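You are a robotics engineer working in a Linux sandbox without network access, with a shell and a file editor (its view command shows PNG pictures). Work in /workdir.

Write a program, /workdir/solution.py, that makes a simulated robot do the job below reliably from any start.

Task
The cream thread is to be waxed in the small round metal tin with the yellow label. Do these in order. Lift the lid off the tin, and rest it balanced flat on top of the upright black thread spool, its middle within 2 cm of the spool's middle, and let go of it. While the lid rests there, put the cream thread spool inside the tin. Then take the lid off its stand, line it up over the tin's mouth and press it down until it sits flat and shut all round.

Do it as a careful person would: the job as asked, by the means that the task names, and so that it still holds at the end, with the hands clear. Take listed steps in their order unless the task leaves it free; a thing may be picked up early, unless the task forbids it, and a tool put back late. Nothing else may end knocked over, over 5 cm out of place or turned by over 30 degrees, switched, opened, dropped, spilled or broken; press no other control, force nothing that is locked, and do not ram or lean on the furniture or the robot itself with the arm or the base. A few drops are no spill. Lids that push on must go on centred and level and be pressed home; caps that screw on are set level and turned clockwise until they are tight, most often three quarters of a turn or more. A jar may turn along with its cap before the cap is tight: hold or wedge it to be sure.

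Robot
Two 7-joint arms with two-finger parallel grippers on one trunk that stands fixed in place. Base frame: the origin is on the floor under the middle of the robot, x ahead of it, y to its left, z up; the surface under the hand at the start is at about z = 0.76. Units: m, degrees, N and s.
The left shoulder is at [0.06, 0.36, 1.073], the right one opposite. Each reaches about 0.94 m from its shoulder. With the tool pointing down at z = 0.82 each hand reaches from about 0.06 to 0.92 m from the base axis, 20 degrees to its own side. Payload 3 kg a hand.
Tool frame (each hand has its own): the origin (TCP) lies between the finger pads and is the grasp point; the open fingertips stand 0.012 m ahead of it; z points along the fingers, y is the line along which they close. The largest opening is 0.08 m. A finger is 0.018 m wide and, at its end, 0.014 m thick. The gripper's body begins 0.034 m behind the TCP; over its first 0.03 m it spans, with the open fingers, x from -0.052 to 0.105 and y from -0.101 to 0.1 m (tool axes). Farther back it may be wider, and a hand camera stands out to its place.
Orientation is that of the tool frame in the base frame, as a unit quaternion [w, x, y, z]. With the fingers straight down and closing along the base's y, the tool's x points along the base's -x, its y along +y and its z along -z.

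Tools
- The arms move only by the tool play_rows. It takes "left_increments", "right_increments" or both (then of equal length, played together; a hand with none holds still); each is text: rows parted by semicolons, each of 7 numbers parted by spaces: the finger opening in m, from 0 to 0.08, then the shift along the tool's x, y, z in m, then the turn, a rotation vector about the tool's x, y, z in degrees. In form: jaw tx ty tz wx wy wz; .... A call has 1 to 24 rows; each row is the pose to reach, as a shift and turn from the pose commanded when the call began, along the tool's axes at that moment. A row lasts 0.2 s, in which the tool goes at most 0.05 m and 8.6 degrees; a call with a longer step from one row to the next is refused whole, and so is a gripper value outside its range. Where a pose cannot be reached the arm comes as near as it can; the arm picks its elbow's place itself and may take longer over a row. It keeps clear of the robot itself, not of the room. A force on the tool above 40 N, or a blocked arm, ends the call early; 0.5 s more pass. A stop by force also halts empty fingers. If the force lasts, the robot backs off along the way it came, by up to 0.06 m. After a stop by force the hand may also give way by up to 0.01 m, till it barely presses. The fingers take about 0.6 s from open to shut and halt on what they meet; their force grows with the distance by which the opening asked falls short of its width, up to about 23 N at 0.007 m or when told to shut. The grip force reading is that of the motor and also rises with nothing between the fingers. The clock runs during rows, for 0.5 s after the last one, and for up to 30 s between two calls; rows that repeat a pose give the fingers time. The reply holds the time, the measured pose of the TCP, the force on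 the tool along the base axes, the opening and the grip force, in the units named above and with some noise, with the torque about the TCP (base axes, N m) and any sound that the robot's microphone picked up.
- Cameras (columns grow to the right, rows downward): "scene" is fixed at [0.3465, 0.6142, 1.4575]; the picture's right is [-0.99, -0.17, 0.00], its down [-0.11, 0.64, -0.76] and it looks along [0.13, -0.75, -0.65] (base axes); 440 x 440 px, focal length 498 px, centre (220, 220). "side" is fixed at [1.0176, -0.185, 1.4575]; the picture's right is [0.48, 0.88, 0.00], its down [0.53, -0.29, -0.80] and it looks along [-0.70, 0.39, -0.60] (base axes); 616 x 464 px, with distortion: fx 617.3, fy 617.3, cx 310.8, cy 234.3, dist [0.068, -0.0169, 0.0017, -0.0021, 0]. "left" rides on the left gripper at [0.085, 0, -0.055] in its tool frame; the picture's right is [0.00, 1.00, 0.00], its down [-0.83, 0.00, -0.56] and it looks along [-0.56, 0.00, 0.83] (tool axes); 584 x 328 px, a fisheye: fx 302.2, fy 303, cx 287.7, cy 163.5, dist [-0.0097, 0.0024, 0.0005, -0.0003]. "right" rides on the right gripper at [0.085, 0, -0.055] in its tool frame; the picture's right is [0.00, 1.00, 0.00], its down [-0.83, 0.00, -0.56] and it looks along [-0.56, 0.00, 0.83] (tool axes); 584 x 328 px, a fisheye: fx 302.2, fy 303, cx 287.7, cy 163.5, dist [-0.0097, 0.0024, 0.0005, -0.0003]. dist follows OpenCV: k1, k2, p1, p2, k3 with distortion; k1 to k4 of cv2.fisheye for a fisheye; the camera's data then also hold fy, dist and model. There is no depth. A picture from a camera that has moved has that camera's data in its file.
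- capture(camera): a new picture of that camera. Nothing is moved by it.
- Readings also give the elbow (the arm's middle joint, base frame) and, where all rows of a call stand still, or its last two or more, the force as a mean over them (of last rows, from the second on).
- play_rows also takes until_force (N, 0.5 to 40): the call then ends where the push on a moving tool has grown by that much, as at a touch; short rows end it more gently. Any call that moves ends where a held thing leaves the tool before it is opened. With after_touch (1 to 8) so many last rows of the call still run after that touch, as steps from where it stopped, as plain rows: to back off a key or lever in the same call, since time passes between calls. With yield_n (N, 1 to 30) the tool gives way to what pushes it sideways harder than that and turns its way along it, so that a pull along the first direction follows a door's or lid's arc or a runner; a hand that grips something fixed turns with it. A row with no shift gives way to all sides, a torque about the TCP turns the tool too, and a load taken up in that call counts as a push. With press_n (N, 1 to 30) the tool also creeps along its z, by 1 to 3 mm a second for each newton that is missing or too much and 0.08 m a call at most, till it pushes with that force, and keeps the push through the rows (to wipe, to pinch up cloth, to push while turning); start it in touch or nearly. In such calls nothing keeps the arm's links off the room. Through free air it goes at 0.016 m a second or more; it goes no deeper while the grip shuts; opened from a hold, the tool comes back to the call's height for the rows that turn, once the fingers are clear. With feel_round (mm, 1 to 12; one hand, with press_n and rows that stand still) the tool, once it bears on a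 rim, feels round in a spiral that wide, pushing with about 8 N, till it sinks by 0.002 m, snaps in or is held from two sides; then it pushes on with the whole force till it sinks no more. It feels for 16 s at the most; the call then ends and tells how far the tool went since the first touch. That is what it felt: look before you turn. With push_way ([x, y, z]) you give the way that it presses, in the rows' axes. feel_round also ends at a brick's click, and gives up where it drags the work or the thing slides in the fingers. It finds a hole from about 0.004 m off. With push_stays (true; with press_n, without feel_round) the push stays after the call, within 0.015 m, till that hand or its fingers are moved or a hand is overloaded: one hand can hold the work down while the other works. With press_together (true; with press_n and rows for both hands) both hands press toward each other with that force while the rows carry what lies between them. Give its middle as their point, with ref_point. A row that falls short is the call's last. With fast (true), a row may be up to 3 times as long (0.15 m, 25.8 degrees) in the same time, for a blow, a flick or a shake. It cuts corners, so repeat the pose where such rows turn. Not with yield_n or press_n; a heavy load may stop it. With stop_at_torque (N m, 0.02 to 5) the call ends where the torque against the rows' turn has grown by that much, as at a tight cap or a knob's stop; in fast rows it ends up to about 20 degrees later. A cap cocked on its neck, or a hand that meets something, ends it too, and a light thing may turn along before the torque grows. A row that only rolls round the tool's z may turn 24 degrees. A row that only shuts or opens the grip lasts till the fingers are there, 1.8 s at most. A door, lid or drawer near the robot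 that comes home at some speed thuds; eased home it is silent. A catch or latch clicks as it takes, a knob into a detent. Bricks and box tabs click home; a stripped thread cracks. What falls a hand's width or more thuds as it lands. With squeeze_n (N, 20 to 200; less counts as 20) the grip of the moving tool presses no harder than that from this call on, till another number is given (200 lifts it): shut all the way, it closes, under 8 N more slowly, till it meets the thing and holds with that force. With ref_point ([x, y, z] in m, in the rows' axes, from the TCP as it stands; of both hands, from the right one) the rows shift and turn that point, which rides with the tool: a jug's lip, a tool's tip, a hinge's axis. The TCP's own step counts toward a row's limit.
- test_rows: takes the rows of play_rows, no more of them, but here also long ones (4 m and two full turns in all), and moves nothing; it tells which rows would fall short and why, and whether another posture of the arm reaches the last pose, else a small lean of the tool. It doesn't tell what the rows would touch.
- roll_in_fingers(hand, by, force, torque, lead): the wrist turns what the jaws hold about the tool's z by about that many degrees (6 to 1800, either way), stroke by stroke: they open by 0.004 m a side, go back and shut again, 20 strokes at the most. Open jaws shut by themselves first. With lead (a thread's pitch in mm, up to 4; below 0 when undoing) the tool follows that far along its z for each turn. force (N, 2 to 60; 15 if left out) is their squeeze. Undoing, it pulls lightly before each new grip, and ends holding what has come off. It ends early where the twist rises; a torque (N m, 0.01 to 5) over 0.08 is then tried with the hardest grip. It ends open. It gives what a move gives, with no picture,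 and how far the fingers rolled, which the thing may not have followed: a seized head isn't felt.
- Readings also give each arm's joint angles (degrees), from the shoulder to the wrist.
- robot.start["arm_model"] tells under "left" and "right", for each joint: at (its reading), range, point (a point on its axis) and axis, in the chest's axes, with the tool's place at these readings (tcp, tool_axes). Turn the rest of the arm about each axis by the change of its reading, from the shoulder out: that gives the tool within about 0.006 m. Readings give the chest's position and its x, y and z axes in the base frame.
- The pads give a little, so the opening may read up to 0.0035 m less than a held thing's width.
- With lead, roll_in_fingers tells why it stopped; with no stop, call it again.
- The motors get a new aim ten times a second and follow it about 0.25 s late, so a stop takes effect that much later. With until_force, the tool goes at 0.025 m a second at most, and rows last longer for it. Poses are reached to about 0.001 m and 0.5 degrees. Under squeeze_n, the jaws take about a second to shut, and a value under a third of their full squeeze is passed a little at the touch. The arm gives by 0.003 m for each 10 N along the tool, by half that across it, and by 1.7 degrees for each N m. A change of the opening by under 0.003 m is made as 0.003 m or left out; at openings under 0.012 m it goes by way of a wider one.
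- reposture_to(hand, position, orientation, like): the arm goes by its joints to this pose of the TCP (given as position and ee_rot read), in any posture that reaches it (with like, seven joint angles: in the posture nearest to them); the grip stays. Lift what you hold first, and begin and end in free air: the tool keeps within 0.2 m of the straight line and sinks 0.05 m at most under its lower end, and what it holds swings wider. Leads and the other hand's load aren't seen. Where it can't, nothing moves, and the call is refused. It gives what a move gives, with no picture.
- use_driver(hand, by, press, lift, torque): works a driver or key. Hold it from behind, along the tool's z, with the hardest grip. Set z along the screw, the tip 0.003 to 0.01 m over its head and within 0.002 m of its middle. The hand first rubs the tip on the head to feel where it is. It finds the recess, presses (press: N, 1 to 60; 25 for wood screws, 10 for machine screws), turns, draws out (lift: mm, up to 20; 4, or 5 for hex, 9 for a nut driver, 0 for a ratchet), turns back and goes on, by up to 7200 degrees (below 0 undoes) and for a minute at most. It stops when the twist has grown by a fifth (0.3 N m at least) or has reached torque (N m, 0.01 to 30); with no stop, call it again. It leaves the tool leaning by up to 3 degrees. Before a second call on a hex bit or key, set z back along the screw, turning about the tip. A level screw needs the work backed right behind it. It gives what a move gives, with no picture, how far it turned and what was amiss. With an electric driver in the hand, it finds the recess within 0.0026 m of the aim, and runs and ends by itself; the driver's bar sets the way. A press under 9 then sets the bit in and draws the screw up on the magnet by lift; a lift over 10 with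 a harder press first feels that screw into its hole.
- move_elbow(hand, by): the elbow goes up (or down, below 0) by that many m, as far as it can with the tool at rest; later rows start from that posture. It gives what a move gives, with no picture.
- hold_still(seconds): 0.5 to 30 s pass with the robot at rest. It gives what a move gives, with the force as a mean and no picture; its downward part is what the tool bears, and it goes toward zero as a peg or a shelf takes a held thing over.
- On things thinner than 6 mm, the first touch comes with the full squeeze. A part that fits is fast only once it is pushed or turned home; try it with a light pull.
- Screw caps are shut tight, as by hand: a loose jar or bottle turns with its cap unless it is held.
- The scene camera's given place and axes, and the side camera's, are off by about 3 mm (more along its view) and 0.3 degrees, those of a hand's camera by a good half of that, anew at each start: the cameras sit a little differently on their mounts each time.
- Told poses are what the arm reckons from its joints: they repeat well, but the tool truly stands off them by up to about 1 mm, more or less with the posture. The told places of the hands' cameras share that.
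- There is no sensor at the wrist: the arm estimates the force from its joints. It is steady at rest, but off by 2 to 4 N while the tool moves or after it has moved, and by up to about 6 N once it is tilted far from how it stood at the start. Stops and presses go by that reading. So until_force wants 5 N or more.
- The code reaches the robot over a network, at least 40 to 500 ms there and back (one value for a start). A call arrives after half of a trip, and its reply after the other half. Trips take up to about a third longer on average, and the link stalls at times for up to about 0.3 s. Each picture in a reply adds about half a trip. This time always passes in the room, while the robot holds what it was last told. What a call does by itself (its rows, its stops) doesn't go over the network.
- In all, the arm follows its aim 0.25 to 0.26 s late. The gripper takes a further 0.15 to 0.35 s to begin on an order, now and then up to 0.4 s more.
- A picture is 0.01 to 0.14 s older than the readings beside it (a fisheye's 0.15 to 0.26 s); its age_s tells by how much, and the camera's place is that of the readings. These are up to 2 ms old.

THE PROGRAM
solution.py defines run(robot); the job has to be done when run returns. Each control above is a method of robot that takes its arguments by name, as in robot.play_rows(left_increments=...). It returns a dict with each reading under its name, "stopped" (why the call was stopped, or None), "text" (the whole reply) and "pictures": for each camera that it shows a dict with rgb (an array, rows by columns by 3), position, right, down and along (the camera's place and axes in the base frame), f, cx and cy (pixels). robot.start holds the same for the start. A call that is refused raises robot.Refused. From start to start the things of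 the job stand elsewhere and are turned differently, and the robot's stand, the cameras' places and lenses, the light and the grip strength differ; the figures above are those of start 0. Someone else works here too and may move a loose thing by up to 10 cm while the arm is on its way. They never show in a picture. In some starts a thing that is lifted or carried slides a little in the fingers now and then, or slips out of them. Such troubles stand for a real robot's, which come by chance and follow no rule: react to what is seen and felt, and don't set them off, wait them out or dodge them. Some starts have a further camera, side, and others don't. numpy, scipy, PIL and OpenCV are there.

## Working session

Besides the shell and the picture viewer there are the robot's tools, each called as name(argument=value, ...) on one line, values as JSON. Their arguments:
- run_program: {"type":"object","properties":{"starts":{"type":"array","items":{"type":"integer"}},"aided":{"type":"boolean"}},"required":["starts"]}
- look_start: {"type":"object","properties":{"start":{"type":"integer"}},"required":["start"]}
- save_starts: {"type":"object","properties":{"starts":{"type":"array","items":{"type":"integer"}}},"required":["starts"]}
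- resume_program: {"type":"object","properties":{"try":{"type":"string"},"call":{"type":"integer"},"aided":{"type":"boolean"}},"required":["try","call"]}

Start 0 reads:
clock: 0.0
left_position: [0.6153, 0.2493, 1.0435]
left_ee_rot: [0.0, 0.0, 1.0, 0.0]
left_force: [0.0, 0.0, 0.0]
left_moment: [0.0, 0.0, 0.0]
left_finger_gap: 0.08
left_grasp_force: 0.1
left_joint angles: [6.4, 4.7, 5.0, 116.9, -0.5, 58.5, 11.6]
left_elbow: [0.1659, 0.3409, 1.3811]
right_position: [0.6287, -0.2689, 1.0455]
right_ee_rot: [0.0, 0.0, 1.0, 0.0]
right_force: [0.0, 0.0, 0.0]
right_moment: [0.0, 0.0, 0.0]
right_finger_gap: 0.08
right_grasp_force: 0.0
right_joint angles: [4.8, 6.2, 4.5, 114.7, -0.6, 59.2, 9.5]
right_elbow: [0.1751, -0.3441, 1.378]
chest position: [-0.0, -0.0001, 1.0729]
chest axes: [[1.0, 0.0, 0.0], [0.0, 1.0, 0.0], [0.0, 0.0, 1.0]]
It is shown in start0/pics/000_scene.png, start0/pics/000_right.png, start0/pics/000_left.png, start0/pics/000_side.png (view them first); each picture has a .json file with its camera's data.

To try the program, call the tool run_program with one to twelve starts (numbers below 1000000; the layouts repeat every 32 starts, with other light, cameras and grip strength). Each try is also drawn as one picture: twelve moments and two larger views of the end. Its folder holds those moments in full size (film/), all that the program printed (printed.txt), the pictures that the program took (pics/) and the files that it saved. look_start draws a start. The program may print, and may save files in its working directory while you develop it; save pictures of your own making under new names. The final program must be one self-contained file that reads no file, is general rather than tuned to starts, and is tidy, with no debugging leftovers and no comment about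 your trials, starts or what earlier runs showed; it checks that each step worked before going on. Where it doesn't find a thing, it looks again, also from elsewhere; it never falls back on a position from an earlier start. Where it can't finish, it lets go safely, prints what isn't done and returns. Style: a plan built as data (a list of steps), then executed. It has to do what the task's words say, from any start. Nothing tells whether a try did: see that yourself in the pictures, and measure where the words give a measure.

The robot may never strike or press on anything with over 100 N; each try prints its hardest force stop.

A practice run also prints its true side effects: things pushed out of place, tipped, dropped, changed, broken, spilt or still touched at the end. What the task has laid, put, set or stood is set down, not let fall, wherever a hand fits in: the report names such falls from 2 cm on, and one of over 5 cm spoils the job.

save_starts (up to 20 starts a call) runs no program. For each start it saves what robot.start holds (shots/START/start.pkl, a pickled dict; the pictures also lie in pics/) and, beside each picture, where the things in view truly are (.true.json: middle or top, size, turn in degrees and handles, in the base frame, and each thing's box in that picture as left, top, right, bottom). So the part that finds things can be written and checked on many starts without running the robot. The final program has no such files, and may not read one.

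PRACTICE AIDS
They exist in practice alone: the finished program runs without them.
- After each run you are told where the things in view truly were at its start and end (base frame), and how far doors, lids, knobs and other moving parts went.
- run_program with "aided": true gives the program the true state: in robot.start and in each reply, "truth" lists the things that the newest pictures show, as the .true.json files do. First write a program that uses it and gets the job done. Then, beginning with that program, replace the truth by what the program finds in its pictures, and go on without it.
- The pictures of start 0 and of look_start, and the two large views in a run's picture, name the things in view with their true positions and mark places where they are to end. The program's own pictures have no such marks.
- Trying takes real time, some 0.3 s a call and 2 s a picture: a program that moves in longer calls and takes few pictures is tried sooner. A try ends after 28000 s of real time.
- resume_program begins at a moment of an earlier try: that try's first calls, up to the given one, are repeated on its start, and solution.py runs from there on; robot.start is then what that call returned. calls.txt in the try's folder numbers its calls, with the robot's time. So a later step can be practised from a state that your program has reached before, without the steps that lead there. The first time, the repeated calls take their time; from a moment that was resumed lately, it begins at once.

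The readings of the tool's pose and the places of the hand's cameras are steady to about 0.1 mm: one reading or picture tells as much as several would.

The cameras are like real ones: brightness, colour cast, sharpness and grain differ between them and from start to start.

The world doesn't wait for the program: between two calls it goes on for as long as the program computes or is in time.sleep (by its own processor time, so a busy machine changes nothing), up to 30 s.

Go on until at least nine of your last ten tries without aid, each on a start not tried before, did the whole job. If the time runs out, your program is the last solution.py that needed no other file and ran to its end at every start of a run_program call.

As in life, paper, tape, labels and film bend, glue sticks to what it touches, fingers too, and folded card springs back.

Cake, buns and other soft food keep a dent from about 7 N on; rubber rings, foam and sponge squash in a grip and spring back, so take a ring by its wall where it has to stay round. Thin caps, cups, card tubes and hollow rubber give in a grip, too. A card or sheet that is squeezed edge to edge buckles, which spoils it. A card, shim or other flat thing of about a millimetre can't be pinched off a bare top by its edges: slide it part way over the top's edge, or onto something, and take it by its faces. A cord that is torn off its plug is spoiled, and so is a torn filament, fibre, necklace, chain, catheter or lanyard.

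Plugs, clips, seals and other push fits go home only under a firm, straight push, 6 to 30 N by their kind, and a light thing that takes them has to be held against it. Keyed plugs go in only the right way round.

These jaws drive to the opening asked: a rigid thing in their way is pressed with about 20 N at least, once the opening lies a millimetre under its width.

```bash
cd /workdir; ls -laR . | head -60; cat start0/pics/*.json; nproc; free -g; python3 -c "import cv2, numpy, scipy; print(cv2.__version__, numpy.__version__, scipy.__version__)"; pip list 2>/dev/null
```

```text
.:
total 16
drwxr-xr-x  4 agent agent 4096 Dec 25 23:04 .
drwxr-xr-x 22 root  root  4096 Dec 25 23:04 ..
drwxr-xr-x  2 agent agent 4096 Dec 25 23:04 pics
drwxr-xr-x  3 agent agent 4096 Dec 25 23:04 start0

./pics:
total 8
drwxr-xr-x 2 agent agent 4096 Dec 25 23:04 .
drwxr-xr-x 4 agent agent 4096 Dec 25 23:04 ..

./start0:
total 12
drwxr-xr-x 3 agent agent 4096 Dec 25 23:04 .
drwxr-xr-x 4 agent agent 4096 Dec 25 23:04 ..
drwxr-xr-x 2 agent agent 4096 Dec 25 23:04 pics

./start0/pics:
total 1404
drwxr-xr-x 2 agent agent   4096 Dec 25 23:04 .
drwxr-xr-x 3 agent agent   4096 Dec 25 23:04 ..
-rw-r--r-- 1 agent agent    271 Jan  1  1970 000_left.json
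-rw-r--r-- 1 agent agent 325757 Jan  1  1970 000_left.png
-rw-r--r-- 1 agent agent    272 Jan  1  1970 000_right.json
-rw-r--r-- 1 agent agent 283516 Jan  1  1970 000_right.png
-rw-r--r-- 1 agent agent    198 Jan  1  1970 000_scene.json
-rw-r--r-- 1 agent agent 322887 Jan  1  1970 000_scene.png
-rw-r--r-- 1 agent agent    272 Jan  1  1970 000_side.json
-rw-r--r-- 1 agent agent 471400 Jan  1  1970 000_side.png
{"position": [0.5305, 0.2496, 1.0986], "right": [0.0002, 1.0, -0.0017], "down": [0.827, 0.0008, 0.5621], "along": [0.5621, -0.0015, -0.827], "f": 302.2, "cx": 287.7, "cy": 163.5, "fy": 303.0, "dist": [-0.0097, 0.0024, 0.0005, -0.0003], "model": "fisheye", "age_s": 0.242}{"position": [0.5433, -0.2696, 1.1003], "right": [0.0003, 1.0, -0.0022], "down": [0.8271, 0.001, 0.5621], "along": [0.5621, -0.002, -0.8271], "f": 302.2, "cx": 287.7, "cy": 163.5, "fy": 303.0, "dist": [-0.0097, 0.0024, 0.0005, -0.0003], "model": "fisheye", "age_s": 0.181}{"position": [0.3465, 0.6142, 1.4575], "right": [-0.9857, -0.1685, 0.0], "down": [-0.1091, 0.638, -0.7623], "along": [0.1284, -0.7514, -0.6473], "f": 498.2, "cx": 220.0, "cy": 220.0, "age_s": 0.039}{"position": [1.0176, -0.185, 1.4575], "right": [0.484, 0.8751, 0.0], "down": [0.5294, -0.2928, -0.7963], "along": [-0.6968, 0.3854, -0.605], "f": 617.3, "cx": 310.8, "cy": 234.3, "fy": 617.3, "dist": [0.068, -0.0169, 0.0017, -0.0021, 0], "model": "radial", "age_s": 0.07}2
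               total        used        free      shared  buff/cache   available
Mem:               3           0           3           0           0           3
Swap:              0           0           0
4.12.0 2.3.5 1.16.1
```

View /workdir/start0/pics/000_scene.png

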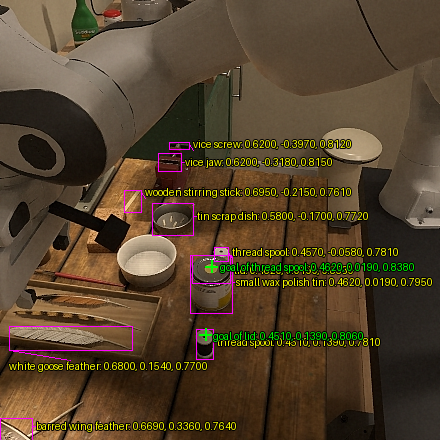

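View /workdir/start0/pics/000_side.png

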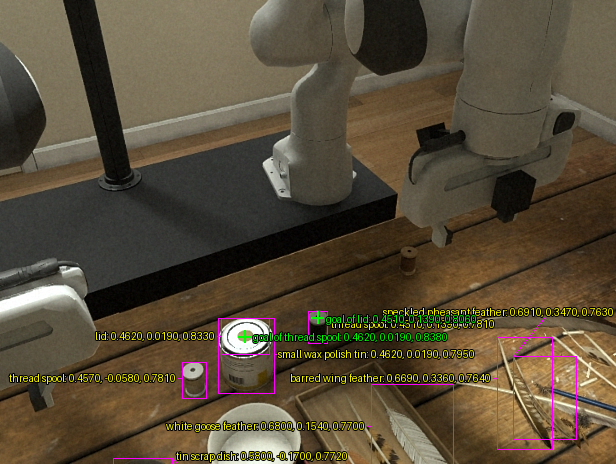

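View /workdir/start0/pics/000_left.png

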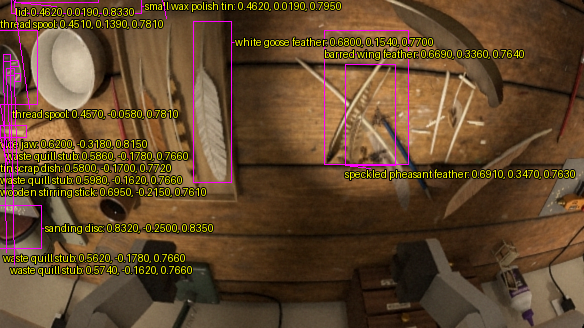

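View /workdir/start0/pics/000_right.png

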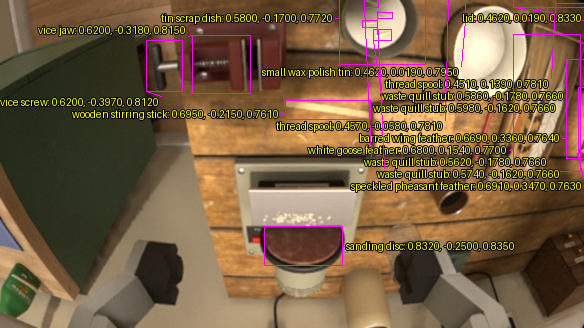

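save_starts(starts=[0,1,2,3,4,5,6,7,8,9,10,11,12,13,14,15])

```text
shots/0: start.pkl, pics/000_scene.true.json, pics/000_right.true.json, pics/000_left.true.json, pics/000_side.true.json
shots/1: start.pkl, pics/000_scene.true.json, pics/000_right.true.json, pics/000_left.true.json, pics/000_side.true.json
shots/2: start.pkl, pics/000_scene.true.json, pics/000_right.true.json, pics/000_left.true.json, pics/000_side.true.json
shots/3: start.pkl, pics/000_scene.true.json, pics/000_right.true.json, pics/000_left.true.json, pics/000_side.true.json
shots/4: start.pkl, pics/000_scene.true.json, pics/000_right.true.json, pics/000_left.true.json, pics/000_side.true.json
shots/5: start.pkl, pics/000_scene.true.json, pics/000_right.true.json, pics/000_left.true.json, pics/000_side.true.json
shots/6: start.pkl, pics/000_scene.true.json, pics/000_right.true.json, pics/000_left.true.json, pics/000_side.true.json
shots/7: start.pkl, pics/000_scene.true.json, pics/000_right.true.json, pics/000_left.true.json, pics/000_side.true.json
shots/8: start.pkl, pics/000_scene.true.json, pics/000_right.true.json, pics/000_left.true.json, pics/000_side.true.json
shots/9: start.pkl, pics/000_scene.true.json, pics/000_right.true.json, pics/000_left.true.json, pics/000_side.true.json
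shots/10: start.pkl, pics/000_scene.true.json, pics/000_right.true.json, pics/000_left.true.json, pics/000_side.true.json
shots/11: start.pkl, pics/000_scene.true.json, pics/000_right.true.json, pics/000_left.true.json, pics/000_side.true.json
shots/12: start.pkl, pics/000_scene.true.json, pics/000_right.true.json, pics/000_left.true.json, pics/000_side.true.json
shots/13: start.pkl, pics/000_scene.true.json, pics/000_right.true.json, pics/000_left.true.json, pics/000_side.true.json
shots/14: start.pkl, pics/000_scene.true.json, pics/000_right.true.json, pics/000_left.true.json, pics/000_side.true.json
shots/15: start.pkl, pics/000_scene.true.json, pics/000_right.true.json, pics/000_left.true.json, pics/000_side.true.json
```

```bash
cd /workdir; ls -R shots/0; cat shots/0/pics/000_side.true.json; echo; python3 -c "
import pickle
d=pickle.load(open('shots/0/start.pkl','rb'))
for k,v in d.items():
    if k=='pictures':
        for c,p in v.items(): print(c,{a:(b if a!='rgb' else b.shape) for a,b in p.items()})
    else: print(k,repr(v))
"
```

```text
shots/0:
pics
start.pkl

shots/0/pics:
000_left.json
000_left.png
000_left.true.json
000_right.json
000_right.png
000_right.true.json
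000_scene.json
000_scene.png
000_scene.true.json
000_side.json
000_side.png
000_side.true.json
{"time_s": 0.0, "things": [{"name": "small wax polish tin", "centre": [0.462, 0.019, 0.795], "size": [0.072, 0.072, 0.071], "yaw": -79.0, "tilt": 0, "foot_top_z": [0.76, 0.831], "box": [218, 318, 274, 393]}, {"name": "lid", "centre": [0.462, 0.019, 0.833], "size": [0.071, 0.071, 0.004], "yaw": -79.0, "tilt": 0, "foot_top_z": [0.832, 0.835], "box": [221, 318, 269, 354]}, {"name": "thread spool", "centre": [0.451, 0.139, 0.781], "size": [0.028, 0.028, 0.043], "yaw": 149.0, "tilt": 0, "foot_top_z": [0.76, 0.803], "box": [308, 311, 327, 343]}, {"name": "thread spool", "centre": [0.457, -0.058, 0.781], "size": [0.028, 0.028, 0.043], "yaw": -164.0, "tilt": 0, "foot_top_z": [0.76, 0.803], "box": [182, 362, 206, 398]}, {"name": "vice jaw", "centre": [0.62, -0.318, 0.815], "moves": "slides", "axis": [0.0, 1.0, 0.0], "now": 0.0, "shut_open": [0.0, 0.012]}, {"name": "vice screw", "centre": [0.62, -0.397, 0.812], "handles": [[0.62, -0.401, 0.812]], "moves": "turns", "axis": [0.0, 1.0, 0.0], "pivot": [0.62, -0.385, 0.812], "now": 0.0, "shut_open": [0.0, 1440.0]}, {"name": "sanding disc", "centre": [0.832, -0.25, 0.835], "moves": "turns", "axis": [1.0, 0.0, 0.0], "pivot": [0.83, -0.25, 0.835], "now": 0.0, "shut_open": [0.0, 360.0]}, {"name": "barred wing feather", "centre": [0.669, 0.336, 0.764], "size": [0.192, 0.021, 0.008], "yaw": -21.0, "tilt": 0, "foot_top_z": [0.76, 0.768], "box": [497, 337, 552, 449]}, {"name": "waste quill stub", "centre": [0.586, -0.178, 0.766], "size": [0.017, 0.004, 0.004], "yaw": -81.0, "tilt": 0, "foot_top_z": [0.764, 0.768]}, {"name": "wooden stirring stick", "centre": [0.695, -0.215, 0.761], "size": [0.114, 0.009, 0.002], "yaw": -98.0, "tilt": 0, "foot_top_z":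 [0.76, 0.762]}, {"name": "tin scrap dish", "centre": [0.58, -0.17, 0.772], "size": [0.086, 0.084, 0.025], "yaw": -90.0, "tilt": 0, "foot_top_z": [0.76, 0.785], "box": [113, 458, 172, 472]}, {"name": "white goose feather", "centre": [0.68, 0.154, 0.77], "size": [0.22, 0.034, 0.011], "yaw": -1.0, "tilt": 0, "foot_top_z": [0.764, 0.775], "box": [371, 384, 453, 471]}, {"name": "waste quill stub", "centre": [0.598, -0.162, 0.766], "size": [0.019, 0.004, 0.004], "yaw": -69.0, "tilt": 0, "foot_top_z": [0.764, 0.768]}, {"name": "waste quill stub", "centre": [0.562, -0.178, 0.766], "size": [0.013, 0.004, 0.004], "yaw": -105.0, "tilt": 0, "foot_top_z": [0.764, 0.768]}, {"name": "waste quill stub", "centre": [0.574, -0.162, 0.766], "size": [0.015, 0.004, 0.004], "yaw": -93.0, "tilt": 0, "foot_top_z": [0.764, 0.768]}, {"name": "speckled pheasant feather", "centre": [0.691, 0.347, 0.763], "size": [0.143, 0.026, 0.008], "yaw": -11.0, "tilt": 0, "foot_top_z": [0.759, 0.767], "box": [513, 356, 576, 439]}]}
stopped None
text 'clock: 0.0\nleft_position: [0.6153, 0.2493, 1.0435]\nleft_ee_rot: [0.0, 0.0, 1.0, 0.0]\nleft_force: [0.0, 0.0, 0.0]\nleft_moment: [0.0, 0.0, 0.0]\nleft_finger_gap: 0.08\nleft_grasp_force: 0.1\nleft_joint angles: [6.4, 4.7, 5.0, 116.9, -0.5, 58.5, 11.6]\nleft_elbow: [0.1659, 0.3409, 1.3811]\nright_position: [0.6287, -0.2689, 1.0455]\nright_ee_rot: [0.0, 0.0, 1.0, 0.0]\nright_force: [0.0, 0.0, 0.0]\nright_moment: [0.0, 0.0, 0.0]\nright_finger_gap: 0.08\nright_grasp_force: 0.0\nright_joint angles: [4.8, 6.2, 4.5, 114.7, -0.6, 59.2, 9.5]\nright_elbow: [0.1751, -0.3441, 1.378]\nchest position: [-0.0, -0.0001, 1.0729]\nchest axes: [[1.0, 0.0, 0.0], [0.0, 1.0, 0.0], [0.0, 0.0, 1.0]]'
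clock 0.0
left_position [0.6153, 0.2493, 1.0435]
left_ee_rot [0.0, 0.0, 1.0, 0.0]
left_force [0.0, 0.0, 0.0]
left_moment [0.0, 0.0, 0.0]
left_finger_gap 0.08
left_grasp_force 0.1
left_joint angles [6.4, 4.7, 5.0, 116.9, -0.5, 58.5, 11.6]
left_elbow [0.1659, 0.3409, 1.3811]
right_position [0.6287, -0.2689, 1.0455]
right_ee_rot [0.0, 0.0, 1.0, 0.0]
right_force [0.0, 0.0, 0.0]
right_moment [0.0, 0.0, 0.0]
right_finger_gap 0.08
right_grasp_force 0.0
right_joint angles [4.8, 6.2, 4.5, 114.7, -0.6, 59.2, 9.5]
right_elbow [0.1751, -0.3441, 1.378]
chest position [-0.0, -0.0001, 1.0729]
chest axes [[1.0, 0.0, 0.0], [0.0, 1.0, 0.0], [0.0, 0.0, 1.0]]
scene {'position': array([0.3465, 0.6142, 1.4575]), 'right': array([-0.9857, -0.1685,  0.    ]), 'down': array([-0.1091,  0.638 , -0.7623]), 'along': array([ 0.1284, -0.7514, -0.6473]), 'f': 498.2, 'cx': 220.0, 'cy': 220.0, 'age_s': 0.039, 'rgb': (440, 440, 3)}
right {'position': array([ 0.5433, -0.2696,  1.1003]), 'right': array([ 3.0e-04,  1.0e+00, -2.2e-03]), 'down': array([0.8271, 0.001 , 0.5621]), 'along': array([ 0.5621, -0.002 , -0.8271]), 'f': 302.2, 'cx': 287.7, 'cy': 163.5, 'fy': 303.0, 'dist': array([-0.0097,  0.0024,  0.0005, -0.0003]), 'model': 'fisheye', 'age_s': 0.181, 'rgb': (328, 584, 3)}
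left {'position': array([0.5305, 0.2496, 1.0986]), 'right': array([ 2.0e-04,  1.0e+00, -1.7e-03]), 'down': array([8.270e-01, 8.000e-04, 5.621e-01]), 'along': array([ 0.5621, -0.0015, -0.827 ]), 'f': 302.2, 'cx': 287.7, 'cy': 163.5, 'fy': 303.0, 'dist': array([-0.0097,  0.0024,  0.0005, -0.0003]), 'model': 'fisheye', 'age_s': 0.242, 'rgb': (328, 584, 3)}
side {'position': array([ 1.0176, -0.185 ,  1.4575]), 'right': array([0.484 , 0.8751, 0.    ]), 'down': array([ 0.5294, -0.2928, -0.7963]), 'along': array([-0.6968,  0.3854, -0.605 ]), 'f': 617.3, 'cx': 310.8, 'cy': 234.3, 'fy': 617.3, 'dist': array([ 0.068 , -0.0169,  0.0017, -0.0021,  0.    ]), 'model': 'radial', 'age_s': 0.07, 'rgb': (464, 616, 3)}
arm_model {'left': {'at': [6.42, 4.67, 4.97, 116.91, -0.48, 58.45, 11.61], 'range': [[-164.0, 164.0], [-99.0, 99.0], [-164.0, 164.0], [6.0, 174.0], [-164.0, 164.0], [-33.0, 179.0], [-209.0, 119.0]], 'point': [[0.06, 0.36, 0.0], [0.06, 0.36, 0.0], [0.0856, 0.3571, 0.315], [0.1662, 0.3409, 0.3083], [0.5291, 0.2669, 0.1776], [0.5291, 0.2669, 0.1776], [0.6153, 0.2492, 0.0706]], 'axis': [[0.0, 0.0, -1.0], [0.1118, 0.9937, 0.0], [-0.0809, 0.0091, -0.9967], [0.1972, 0.9803, -0.0071], [-0.8346, 0.1716, 0.5234], [0.2015, 0.9795, 0.0001], [0.0002, -0.0001, 1.0]], 'slides': [False, False, False, False, False, False, False], 'tcp': [0.6153, 0.2492, -0.0294], 'tool_axes': [[-1.0, 0.0002, 0.0002], [0.0002, 1.0, 0.0001], [-0.0002, 0.0001, -1.0]]}, 'right': {'at': [4.8, 6.16, 4.46, 114.68, -0.56, 59.18, 9.54], 'range': [[-164.0, 164.0], [-99.0, 99.0], [-164.0, 164.0], [6.0, 174.0], [-164.0, 164.0], [-33.0, 179.0], [-209.0, 119.0]], 'point': [[0.06, -0.36, 0.0], [0.06, -0.36, 0.0], [0.0938, -0.3572, 0.3142], [0.1747, -0.3439, 0.3054], [0.5418, -0.2831, 0.1795], [0.5418, -0.2831, 0.1795], [0.6286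, -0.2686, 0.0725]], 'axis': [[0.0, 0.0, 1.0], [-0.0837, 0.9965, 0.0], [0.1069, 0.009, 0.9942], [-0.1606, 0.987, 0.0084], [0.8469, 0.1421, -0.5123], [-0.1655, 0.9862, 0.0], [0.0001, 0.0, -1.0]], 'slides': [False, False, False, False, False, False, False], 'tcp': [0.6286, -0.2686, -0.0275], 'tool_axes': [[-1.0, 0.0002, -0.0001], [0.0002, 1.0, 0.0], [0.0001, 0.0, -1.0]]}}
```

save_starts(starts=[16,17,18,19])

```text
shots/16: start.pkl, pics/000_scene.true.json, pics/000_right.true.json, pics/000_left.true.json, pics/000_side.true.json
shots/17: start.pkl, pics/000_scene.true.json, pics/000_right.true.json, pics/000_left.true.json, pics/000_side.true.json
shots/18: start.pkl, pics/000_scene.true.json, pics/000_right.true.json, pics/000_left.true.json, pics/000_side.true.json
shots/19: start.pkl, pics/000_scene.true.json, pics/000_right.true.json, pics/000_left.true.json, pics/000_side.true.json
```

```bash
cd /workdir; cat > tab.py <<'E'
import pickle,json,glob,os,sys
import numpy as np
for s in sorted(int(x) for x in os.listdir('shots')):
    d=pickle.load(open(f'shots/{s}/start.pkl','rb'))
    th={}
    for f in glob.glob(f'shots/{s}/pics/*.true.json'):
        for t in json.load(open(f))['things']:
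            if any(k in t['name'] for k in('spool','tin','lid')) and 'dish' not in t['name']:
                th[(t['name'],tuple(t['centre']))]=t
    print(s,list(d['pictures']),d['left_position'],d['right_position'],d['chest position'], d['pictures']['scene']['position'])
    for k,t in sorted(th.items()): print('    ',t['name'],t['centre'],t['size'],t['yaw'],t['foot_top_z'])
E
python3 tab.py
python3 -c "
import cv2,numpy as np
ims=[cv2.imread(f'shots/{s}/pics/000_scene.png') for s in range(12)]
print([i.shape for i in ims])
cv2.imwrite('m.png',np.vstack([np.hstack([cv2.resize(i,(440,440)) for i in ims[r*4:r*4+4]]) for r in range(3)]))
"
```

```text
0 ['scene', 'right', 'left', 'side'] [0.6153, 0.2493, 1.0435] [0.6287, -0.2689, 1.0455] [-0.0, -0.0001, 1.0729] [0.3465 0.6142 1.4575]
     lid [0.462, 0.019, 0.833] [0.071, 0.071, 0.004] -79.0 [0.832, 0.835]
     small wax polish tin [0.462, 0.019, 0.795] [0.072, 0.072, 0.071] -79.0 [0.76, 0.831]
     thread spool [0.451, 0.139, 0.781] [0.028, 0.028, 0.043] 149.0 [0.76, 0.803]
     thread spool [0.457, -0.058, 0.781] [0.028, 0.028, 0.043] -164.0 [0.76, 0.803]
1 ['scene', 'right', 'left', 'side'] [0.4089, 0.0367, 1.107] [0.4693, -0.5166, 1.1457] [-0.0001, -0.0, 1.073] [ 0.8337 -0.1815  1.6271]
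     lid [0.38, -0.211, 0.833] [0.071, 0.071, 0.004] -99.0 [0.832, 0.835]
     small wax polish tin [0.38, -0.211, 0.795] [0.072, 0.072, 0.071] -99.0 [0.76, 0.831]
     thread spool [0.34, 0.25, 0.781] [0.028, 0.028, 0.043] -90.0 [0.76, 0.803]
     thread spool [0.357, 0.024, 0.781] [0.028, 0.028, 0.043] 55.0 [0.76, 0.803]
     thread spool [0.45, -0.117, 0.781] [0.028, 0.028, 0.043] 77.0 [0.76, 0.803]
2 ['scene', 'right', 'left', 'side'] [0.6342, 0.1093, 1.0612] [0.5253, -0.3862, 1.1119] [0.0001, -0.0, 1.073] [ 0.2576 -0.8019  1.3867]
     lid [0.277, -0.112, 0.833] [0.071, 0.071, 0.004] -89.0 [0.832, 0.835]
     small wax polish tin [0.277, -0.112, 0.795] [0.072, 0.072, 0.071] -89.0 [0.76, 0.831]
     thread spool [0.382, -0.312, 0.781] [0.028, 0.028, 0.043] 102.0 [0.76, 0.803]
     thread spool [0.451, 0.163, 0.781] [0.028, 0.028, 0.043] 136.0 [0.76, 0.803]
3 ['scene', 'right', 'left', 'side'] [0.6502, 0.2336, 1.0458] [0.5239, -0.2545, 1.1005] [-0.0, 0.0001, 1.073] [ 0.9959 -0.2472  1.4622]
     lid [0.373, -0.031, 0.833] [0.071, 0.071, 0.004] 86.0 [0.832, 0.835]
     small wax polish tin [0.373, -0.031, 0.795] [0.072, 0.072, 0.071] 86.0 [0.76, 0.831]
     thread spool [0.468, -0.15, 0.781] [0.028, 0.028, 0.043] 6.0 [0.76, 0.803]
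     thread spool [0.489, 0.133, 0.781] [0.028, 0.028, 0.043] -133.0 [0.76, 0.803]
4 ['scene', 'right', 'left', 'side'] [0.6442, 0.2703, 1.0773] [0.525, -0.1519, 1.0593] [0.0001, -0.0001, 1.0731] [ 0.9474 -0.2329  1.4592]
     lid [0.44, 0.01, 0.833] [0.071, 0.071, 0.004] -179.0 [0.832, 0.835]
     small wax polish tin [0.44, 0.01, 0.795] [0.072, 0.072, 0.071] -179.0 [0.76, 0.831]
     thread spool [0.54, 0.3, 0.781] [0.028, 0.028, 0.043] -90.0 [0.76, 0.803]
     thread spool [0.562, -0.132, 0.781] [0.028, 0.028, 0.043] -9.0 [0.76, 0.803]
     thread spool [0.654, 0.167, 0.781] [0.028, 0.028, 0.043] -104.0 [0.76, 0.803]
5 ['scene', 'right', 'left', 'side'] [0.5997, 0.1564, 1.0829] [0.4117, -0.3681, 1.0729] [-0.0, 0.0, 1.0731] [ 0.8437 -0.0649  1.6358]
     lid [0.419, -0.105, 0.833] [0.071, 0.071, 0.004] -47.0 [0.832, 0.835]
     small wax polish tin [0.419, -0.105, 0.795] [0.072, 0.072, 0.071] -47.0 [0.76, 0.831]
     thread spool [0.368, 0.053, 0.781] [0.028, 0.028, 0.043] -98.0 [0.76, 0.803]
     thread spool [0.409, -0.239, 0.781] [0.028, 0.028, 0.043] -76.0 [0.76, 0.803]
6 ['scene', 'right', 'left', 'side'] [0.5786, 0.3614, 1.0484] [0.6458, -0.1166, 1.1442] [-0.0001, 0.0, 1.0729] [ 0.6651 -0.4878  1.482 ]
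     lid [0.412, 0.071, 0.833] [0.071, 0.071, 0.004] -17.0 [0.832, 0.835]
     small wax polish tin [0.412, 0.071, 0.795] [0.072, 0.072, 0.071] -17.0 [0.76, 0.831]
     thread spool [0.36, -0.078, 0.781] [0.028, 0.028, 0.043] 108.0 [0.76, 0.803]
     thread spool [0.372, 0.26, 0.781] [0.028, 0.028, 0.043] -115.0 [0.76, 0.803]
     tiny grey feather [0.687, 0.326, 0.76] [0.017, 0.008, 0.001] 52.0 [0.76, 0.761]
7 ['scene', 'right', 'left', 'side'] [0.5608, 0.1847, 1.1476] [0.5924, -0.3386, 1.0946] [0.0, -0.0002, 1.073] [ 0.1913 -0.7399  1.3952]
     lid [0.437, -0.074, 0.833] [0.071, 0.071, 0.004] -6.0 [0.832, 0.835]
     small wax polish tin [0.437, -0.074, 0.795] [0.072, 0.072, 0.071] -6.0 [0.76, 0.831]
     thread spool [0.388, -0.264, 0.781] [0.028, 0.028, 0.043] 2.0 [0.76, 0.803]
     thread spool [0.413, 0.157, 0.781] [0.028, 0.028, 0.043] -46.0 [0.76, 0.803]
8 ['scene', 'right', 'left', 'side'] [0.5877, 0.1906, 1.105] [0.5842, -0.2218, 1.1352] [-0.0, -0.0, 1.073] [0.1793 0.6501 1.4453]
     lid [0.36, -0.011, 0.833] [0.071, 0.071, 0.004] -163.0 [0.832, 0.835]
     small wax polish tin [0.36, -0.011, 0.795] [0.072, 0.072, 0.071] -163.0 [0.76, 0.831]
     thread spool [0.428, 0.218, 0.781] [0.028, 0.028, 0.043] -17.0 [0.76, 0.803]
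     thread spool [0.466, -0.179, 0.781] [0.028, 0.028, 0.043] 106.0 [0.76, 0.803]
9 ['scene', 'right', 'left', 'side'] [0.5168, 0.1904, 1.102] [0.4835, -0.1911, 1.12] [0.0001, 0.0, 1.0729] [ 0.7491 -0.1585  1.5634]
     lid [0.428, 0.003, 0.833] [0.071, 0.071, 0.004] -12.0 [0.832, 0.835]
     small wax polish tin [0.428, 0.003, 0.795] [0.072, 0.072, 0.071] -12.0 [0.76, 0.831]
     thread spool [0.371, 0.184, 0.781] [0.028, 0.028, 0.043] -42.0 [0.76, 0.803]
     thread spool [0.43, -0.163, 0.781] [0.028, 0.028, 0.043] -16.0 [0.76, 0.803]
10 ['scene', 'right', 'left', 'side'] [0.5705, 0.153, 1.0685] [0.5442, -0.2709, 1.0825] [0.0002, -0.0001, 1.0731] [0.4427 0.4887 1.5373]
     lid [0.309, -0.057, 0.833] [0.071, 0.071, 0.004] -169.0 [0.832, 0.835]
     small wax polish tin [0.309, -0.057, 0.795] [0.072, 0.072, 0.071] -169.0 [0.76, 0.831]
     thread spool [0.357, 0.161, 0.781] [0.028, 0.028, 0.043] 100.0 [0.76, 0.803]
     thread spool [0.397, -0.01, 0.781] [0.028, 0.028, 0.043] 45.0 [0.76, 0.803]
11 ['scene', 'right', 'left', 'side'] [0.6251, 0.1652, 1.1132] [0.5319, -0.3102, 1.0794] [0.0001, 0.0001, 1.073] [0.4464 0.5881 1.4634]
     lid [0.367, -0.051, 0.833] [0.071, 0.071, 0.004] 26.0 [0.832, 0.835]
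     small wax polish tin [0.367, -0.051, 0.795] [0.072, 0.072, 0.071] 26.0 [0.76, 0.831]
     thread spool [0.373, -0.181, 0.781] [0.028, 0.028, 0.043] -119.0 [0.76, 0.803]
     thread spool [0.436, 0.161, 0.781] [0.028, 0.028, 0.043] -132.0 [0.76, 0.803]
12 ['scene', 'right', 'left', 'side'] [0.4787, 0.2551, 1.1021] [0.6518, -0.2102, 1.0724] [0.0, -0.0, 1.0731] [ 0.4084 -0.7109  1.3894]
     lid [0.292, 0.008, 0.833] [0.071, 0.071, 0.004] 70.0 [0.832, 0.835]
     small wax polish tin [0.292, 0.008, 0.795] [0.072, 0.072, 0.071] 70.0 [0.76, 0.831]
     thread spool [0.39, 0.35, 0.781] [0.028, 0.028, 0.043] -90.0 [0.76, 0.803]
     thread spool [0.441, 0.039, 0.781] [0.028, 0.028, 0.043] -150.0 [0.76, 0.803]
     thread spool [0.497, 0.14, 0.781] [0.028, 0.028, 0.043] 160.0 [0.76, 0.803]
13 ['scene', 'right', 'left', 'side'] [0.5357, 0.1397, 1.074] [0.5702, -0.3307, 1.0692] [0.0002, 0.0002, 1.0729] [0.4276 0.5863 1.5058]
     lid [0.315, -0.095, 0.833] [0.071, 0.071, 0.004] 45.0 [0.832, 0.835]
     small wax polish tin [0.315, -0.095, 0.795] [0.072, 0.072, 0.071] 45.0 [0.76, 0.831]
     thread spool [0.415, 0.201, 0.781] [0.028, 0.028, 0.043] 87.0 [0.76, 0.803]
     thread spool [0.443, -0.116, 0.781] [0.028, 0.028, 0.043] -165.0 [0.76, 0.803]
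14 ['scene', 'right', 'left', 'side'] [0.5263, 0.224, 1.1119] [0.6033, -0.331, 1.1474] [0.0001, 0.0, 1.0732] [ 0.9117 -0.099   1.6571]
     lid [0.438, -0.073, 0.833] [0.071, 0.071, 0.004] -48.0 [0.832, 0.835]
     small wax polish tin [0.438, -0.073, 0.795] [0.072, 0.072, 0.071] -48.0 [0.76, 0.831]
     thread spool [0.39, 0.3, 0.781] [0.028, 0.028, 0.043] -90.0 [0.76, 0.803]
     thread spool [0.453, -0.219, 0.781] [0.028, 0.028, 0.043] -94.0 [0.76, 0.803]
     thread spool [0.453, 0.267, 0.781] [0.028, 0.028, 0.043] 114.0 [0.76, 0.803]
15 ['scene', 'right', 'left', 'side'] [0.5326, 0.1723, 1.1173] [0.4898, -0.2305, 1.0828] [-0.0001, 0.0001, 1.073] [1.1041 0.1551 1.6008]
     lid [0.659, -0.178, 0.833] [0.071, 0.071, 0.004] 31.0 [0.832, 0.835]
     small wax polish tin [0.659, -0.178, 0.795] [0.072, 0.072, 0.071] 31.0 [0.76, 0.831]
     thread spool [0.69, 0.35, 0.781] [0.028, 0.028, 0.043] -90.0 [0.76, 0.803]
     thread spool [0.778, -0.007, 0.781] [0.028, 0.028, 0.043] 6.0 [0.76, 0.803]
     thread spool [0.805, 0.276, 0.781] [0.028, 0.028, 0.043] 41.0 [0.76, 0.803]
16 ['scene', 'right', 'left', 'side'] [0.5583, 0.0946, 1.1112] [0.4852, -0.3002, 1.1217] [-0.0, 0.0, 1.0732] [ 1.1116 -0.0948  1.3783]
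     lid [0.553, -0.175, 0.833] [0.071, 0.071, 0.004] -176.0 [0.832, 0.835]
     small wax polish tin [0.553, -0.175, 0.795] [0.072, 0.072, 0.071] -176.0 [0.76, 0.831]
     thread spool [0.54, 0.3, 0.781] [0.028, 0.028, 0.043] -90.0 [0.76, 0.803]
     thread spool [0.573, 0.181, 0.781] [0.028, 0.028, 0.043] 31.0 [0.76, 0.803]
     thread spool [0.63, -0.161, 0.781] [0.028, 0.028, 0.043] -117.0 [0.76, 0.803]
17 ['scene', 'right', 'left', 'side'] [0.4089, 0.0407, 1.0586] [0.5254, -0.4453, 1.1346] [0.0, -0.0, 1.0731] [ 0.1897 -0.7523  1.554 ]
     lid [0.359, -0.148, 0.833] [0.071, 0.071, 0.004] 110.0 [0.832, 0.835]
     small wax polish tin [0.359, -0.148, 0.795] [0.072, 0.072, 0.071] 110.0 [0.76, 0.831]
     thread spool [0.34, 0.3, 0.781] [0.028, 0.028, 0.043] -90.0 [0.76, 0.803]
     thread spool [0.361, 0.202, 0.781] [0.028, 0.028, 0.043] 154.0 [0.76, 0.803]
     thread spool [0.455, -0.147, 0.781] [0.028, 0.028, 0.043] -92.0 [0.76, 0.803]
18 ['scene', 'right', 'left', 'side'] [0.6372, 0.2468, 1.1147] [0.5592, -0.3088, 1.1264] [0.0001, 0.0, 1.073] [0.5635 0.569  1.5467]
     lid [0.421, -0.071, 0.833] [0.071, 0.071, 0.004] 79.0 [0.832, 0.835]
     small wax polish tin [0.421, -0.071, 0.795] [0.072, 0.072, 0.071] 79.0 [0.76, 0.831]
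     thread spool [0.389, 0.093, 0.781] [0.028, 0.028, 0.043] -12.0 [0.76, 0.803]
     thread spool [0.394, 0.002, 0.781] [0.028, 0.028, 0.043] 12.0 [0.76, 0.803]
     tiny grey feather [0.687, 0.226, 0.76] [0.017, 0.008, 0.001] 52.0 [0.76, 0.761]
19 ['scene', 'right', 'left', 'side'] [0.5366, 0.19, 1.0808] [0.5658, -0.3321, 1.103] [0.0001, -0.0, 1.0729] [ 1.1033 -0.1831  1.5768]
     lid [0.704, -0.08, 0.833] [0.071, 0.071, 0.004] 155.0 [0.832, 0.835]
     small wax polish tin [0.704, -0.08, 0.795] [0.072, 0.072, 0.071] 155.0 [0.76, 0.831]
     thread spool [0.79, 0.25, 0.781] [0.028, 0.028, 0.043] -90.0 [0.76, 0.803]
     thread spool [0.823, -0.131, 0.781] [0.028, 0.028, 0.043] -143.0 [0.76, 0.803]
     thread spool [0.847, 0.085, 0.781] [0.028, 0.028, 0.043] 163.0 [0.76, 0.803]
[(440, 440, 3), (440, 440, 3), (440, 440, 3), (440, 440, 3), (440, 440, 3), (440, 440, 3), (440, 440, 3), (440, 440, 3), (440, 440, 3), (440, 440, 3), (440, 440, 3), (440, 440, 3)]
```

View /workdir/m.png

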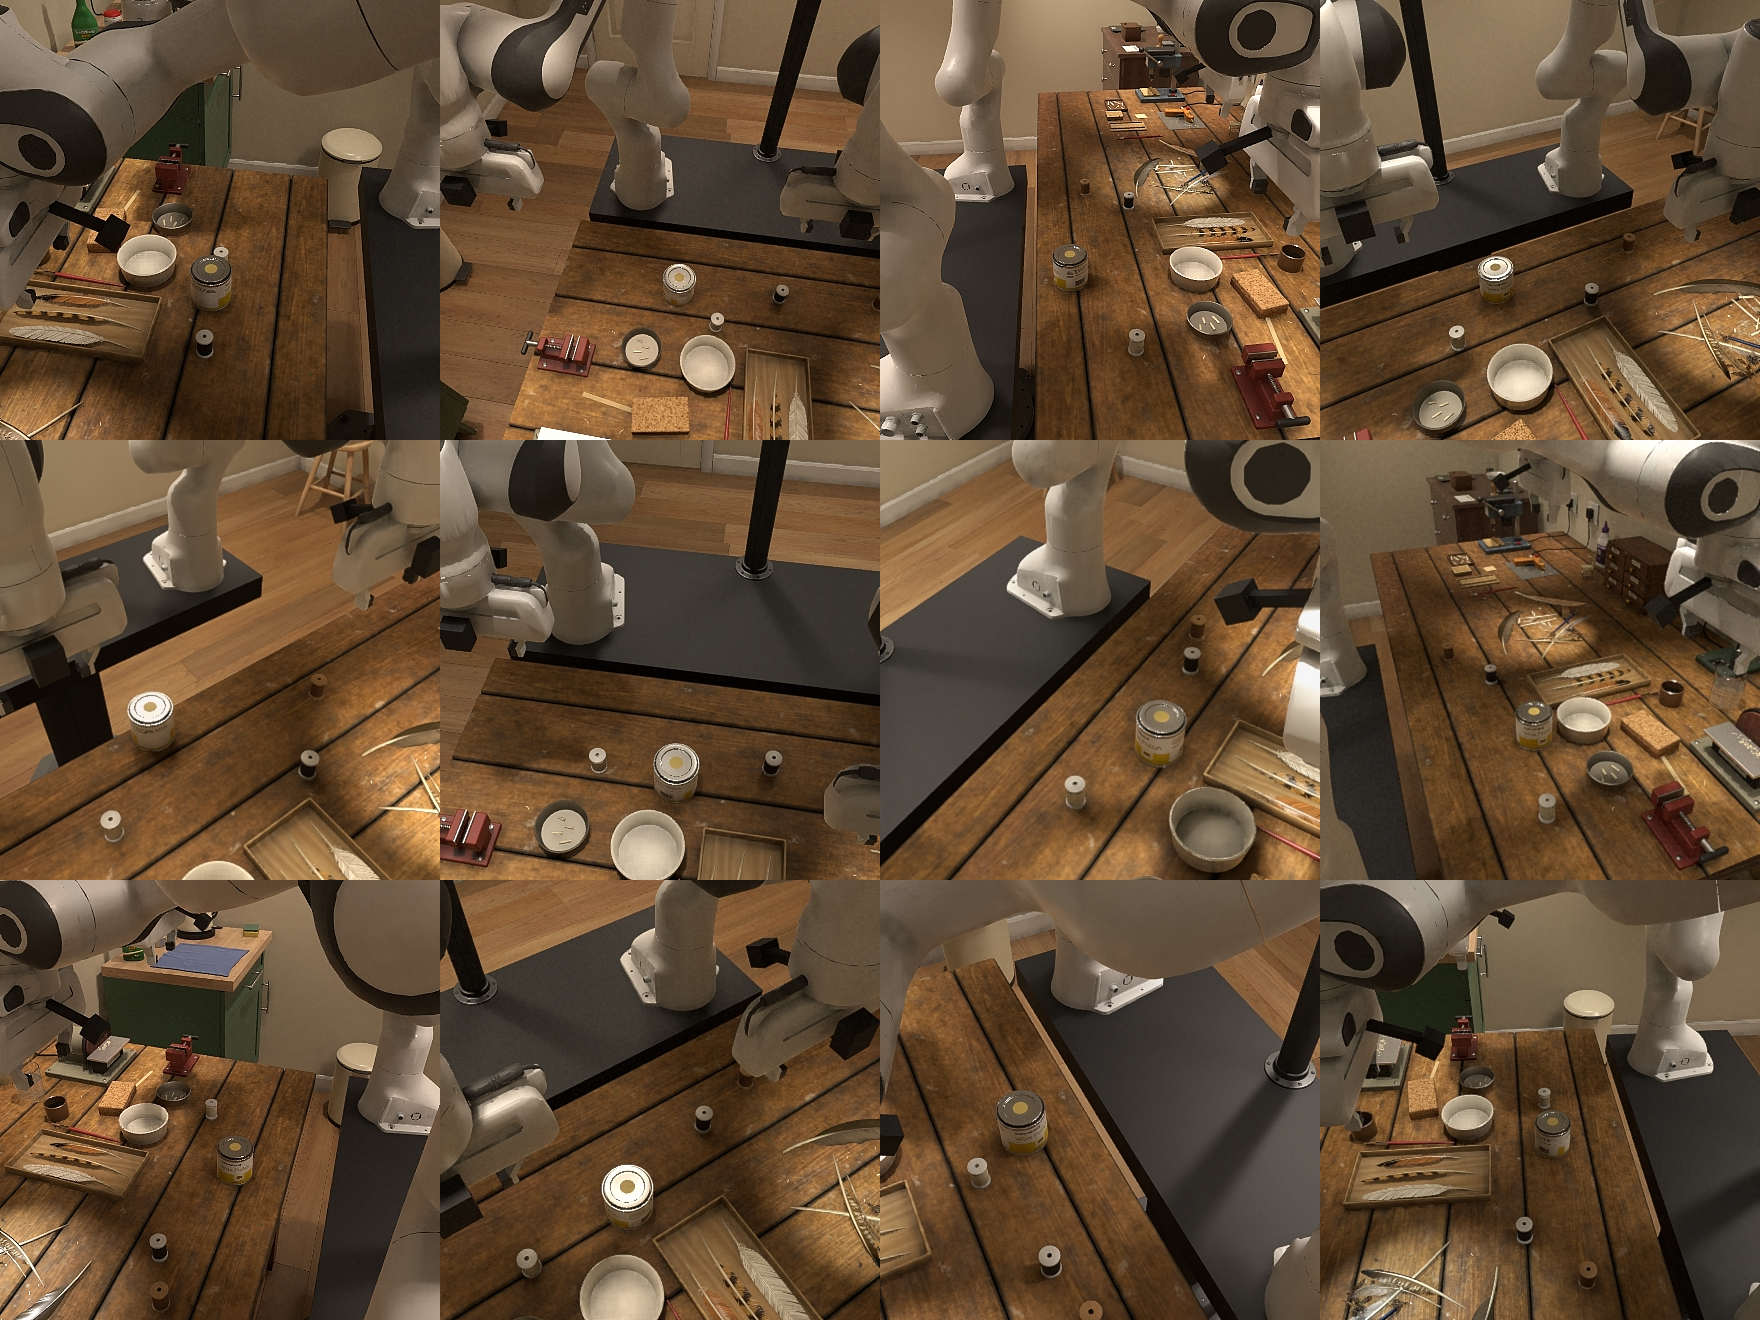

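```bash
cd /workdir; mkdir -p dev; cat > dev/lib0.py <<'E'
import numpy as np, cv2, pickle
from scipy.spatial.transform import Rotation as Rot

def quat_to_R(q): return Rot.from_quat([q[1],q[2],q[3],q[0]]).as_matrix()
DOWN=np.diag([-1.,1.,-1.])
def down(yaw=0,pitch=0):
    return Rot.from_euler('z',yaw,degrees=True).as_matrix()@Rot.from_euler('y',pitch,degrees=True).as_matrix()@DOWN
class Bot:
    def __init__(s,robot):
        s.r=robot; s.last=robot.start; s.jaw={h:robot.start[h+'_finger_gap'] for h in('left','right')}; s.n=0; s.truth=robot.start.get('truth')
    def upd(s,rep):
        if 'left_position' in rep: s.last=rep
        if rep.get('truth'): s.truth=rep['truth']
        return rep
    def pose(s,h): return np.array(s.last[h+'_position']),quat_to_R(s.last[h+'_ee_rot'])
    def move(s,h,p=None,R=None,jaw=None,step=0.04,hold=0,**kw):
        p0,R0=s.pose(h)
        p=p0 if p is None else np.array(p,float); R=R0 if R is None else R
        if jaw is not None: s.jaw[h]=jaw
        t=R0.T@(p-p0); w=Rot.from_matrix(R0.T@R).as_rotvec(degrees=True)
        n=int(max(1,np.ceil(np.linalg.norm(t)/step),np.ceil(np.linalg.norm(w)/8)))
        fr=[(i+1)/n for i in range(n)]+[1]*hold
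        more=len(fr)>24
        rows=';'.join(' '.join('%.5f'%v for v in [s.jaw[h],*(t*f),*(w*f)]) for f in fr[:24])
        rep=s.upd(s.r.play_rows(**{h+'_increments':rows},**kw))
        s.say(h,rep)
        if more and not rep['stopped']: return s.move(h,p,R,None,step,hold,**kw)
        return rep
    def say(s,h,rep):
        print('t=%.1f'%rep['clock'],h,rep[h+'_position'],'F',rep[h+'_force'],'M',rep[h+'_moment'],'gap',rep[h+'_finger_gap'],rep[h+'_grasp_force'],rep['stopped'],list(rep.get('pictures',{})))
    def cap(s,c,name=None):
        rep=s.upd(s.r.capture(camera=c))
        return rep['pictures'][c]
    def thing(s,name):
        return [t for t in (s.truth['things'] if isinstance(s.truth,dict) else s.truth) if t['name']==name]
E
cat > dev/e1.py <<'E'
def run(robot):
    b=Bot(robot)
    print(type(b.truth), b.truth)
    tin=np.array([0.462,0.019,0.835])
    h='right'
    b.move('left',[0.55,0.4,1.1])
    r=b.move(h,tin+[0,0,0.2],down())
    print(r['text'], r.keys())
    b.cap(h)
    for dz in (0.1,0.06,0.03):
        b.move(h,tin+[0,0,dz],down()); b.cap(h)
    b.move(h,tin+[0,0,0.1],down())
    b.move(h,tin+[-0.08,0,0.05],down(0,-25)); b.cap(h)
    r=b.r.capture(camera='scene'); print(r['text'],r.keys())
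    b.cap('side')
E
cat dev/lib0.py dev/e1.py > solution.py
```

```text
(no output)
```

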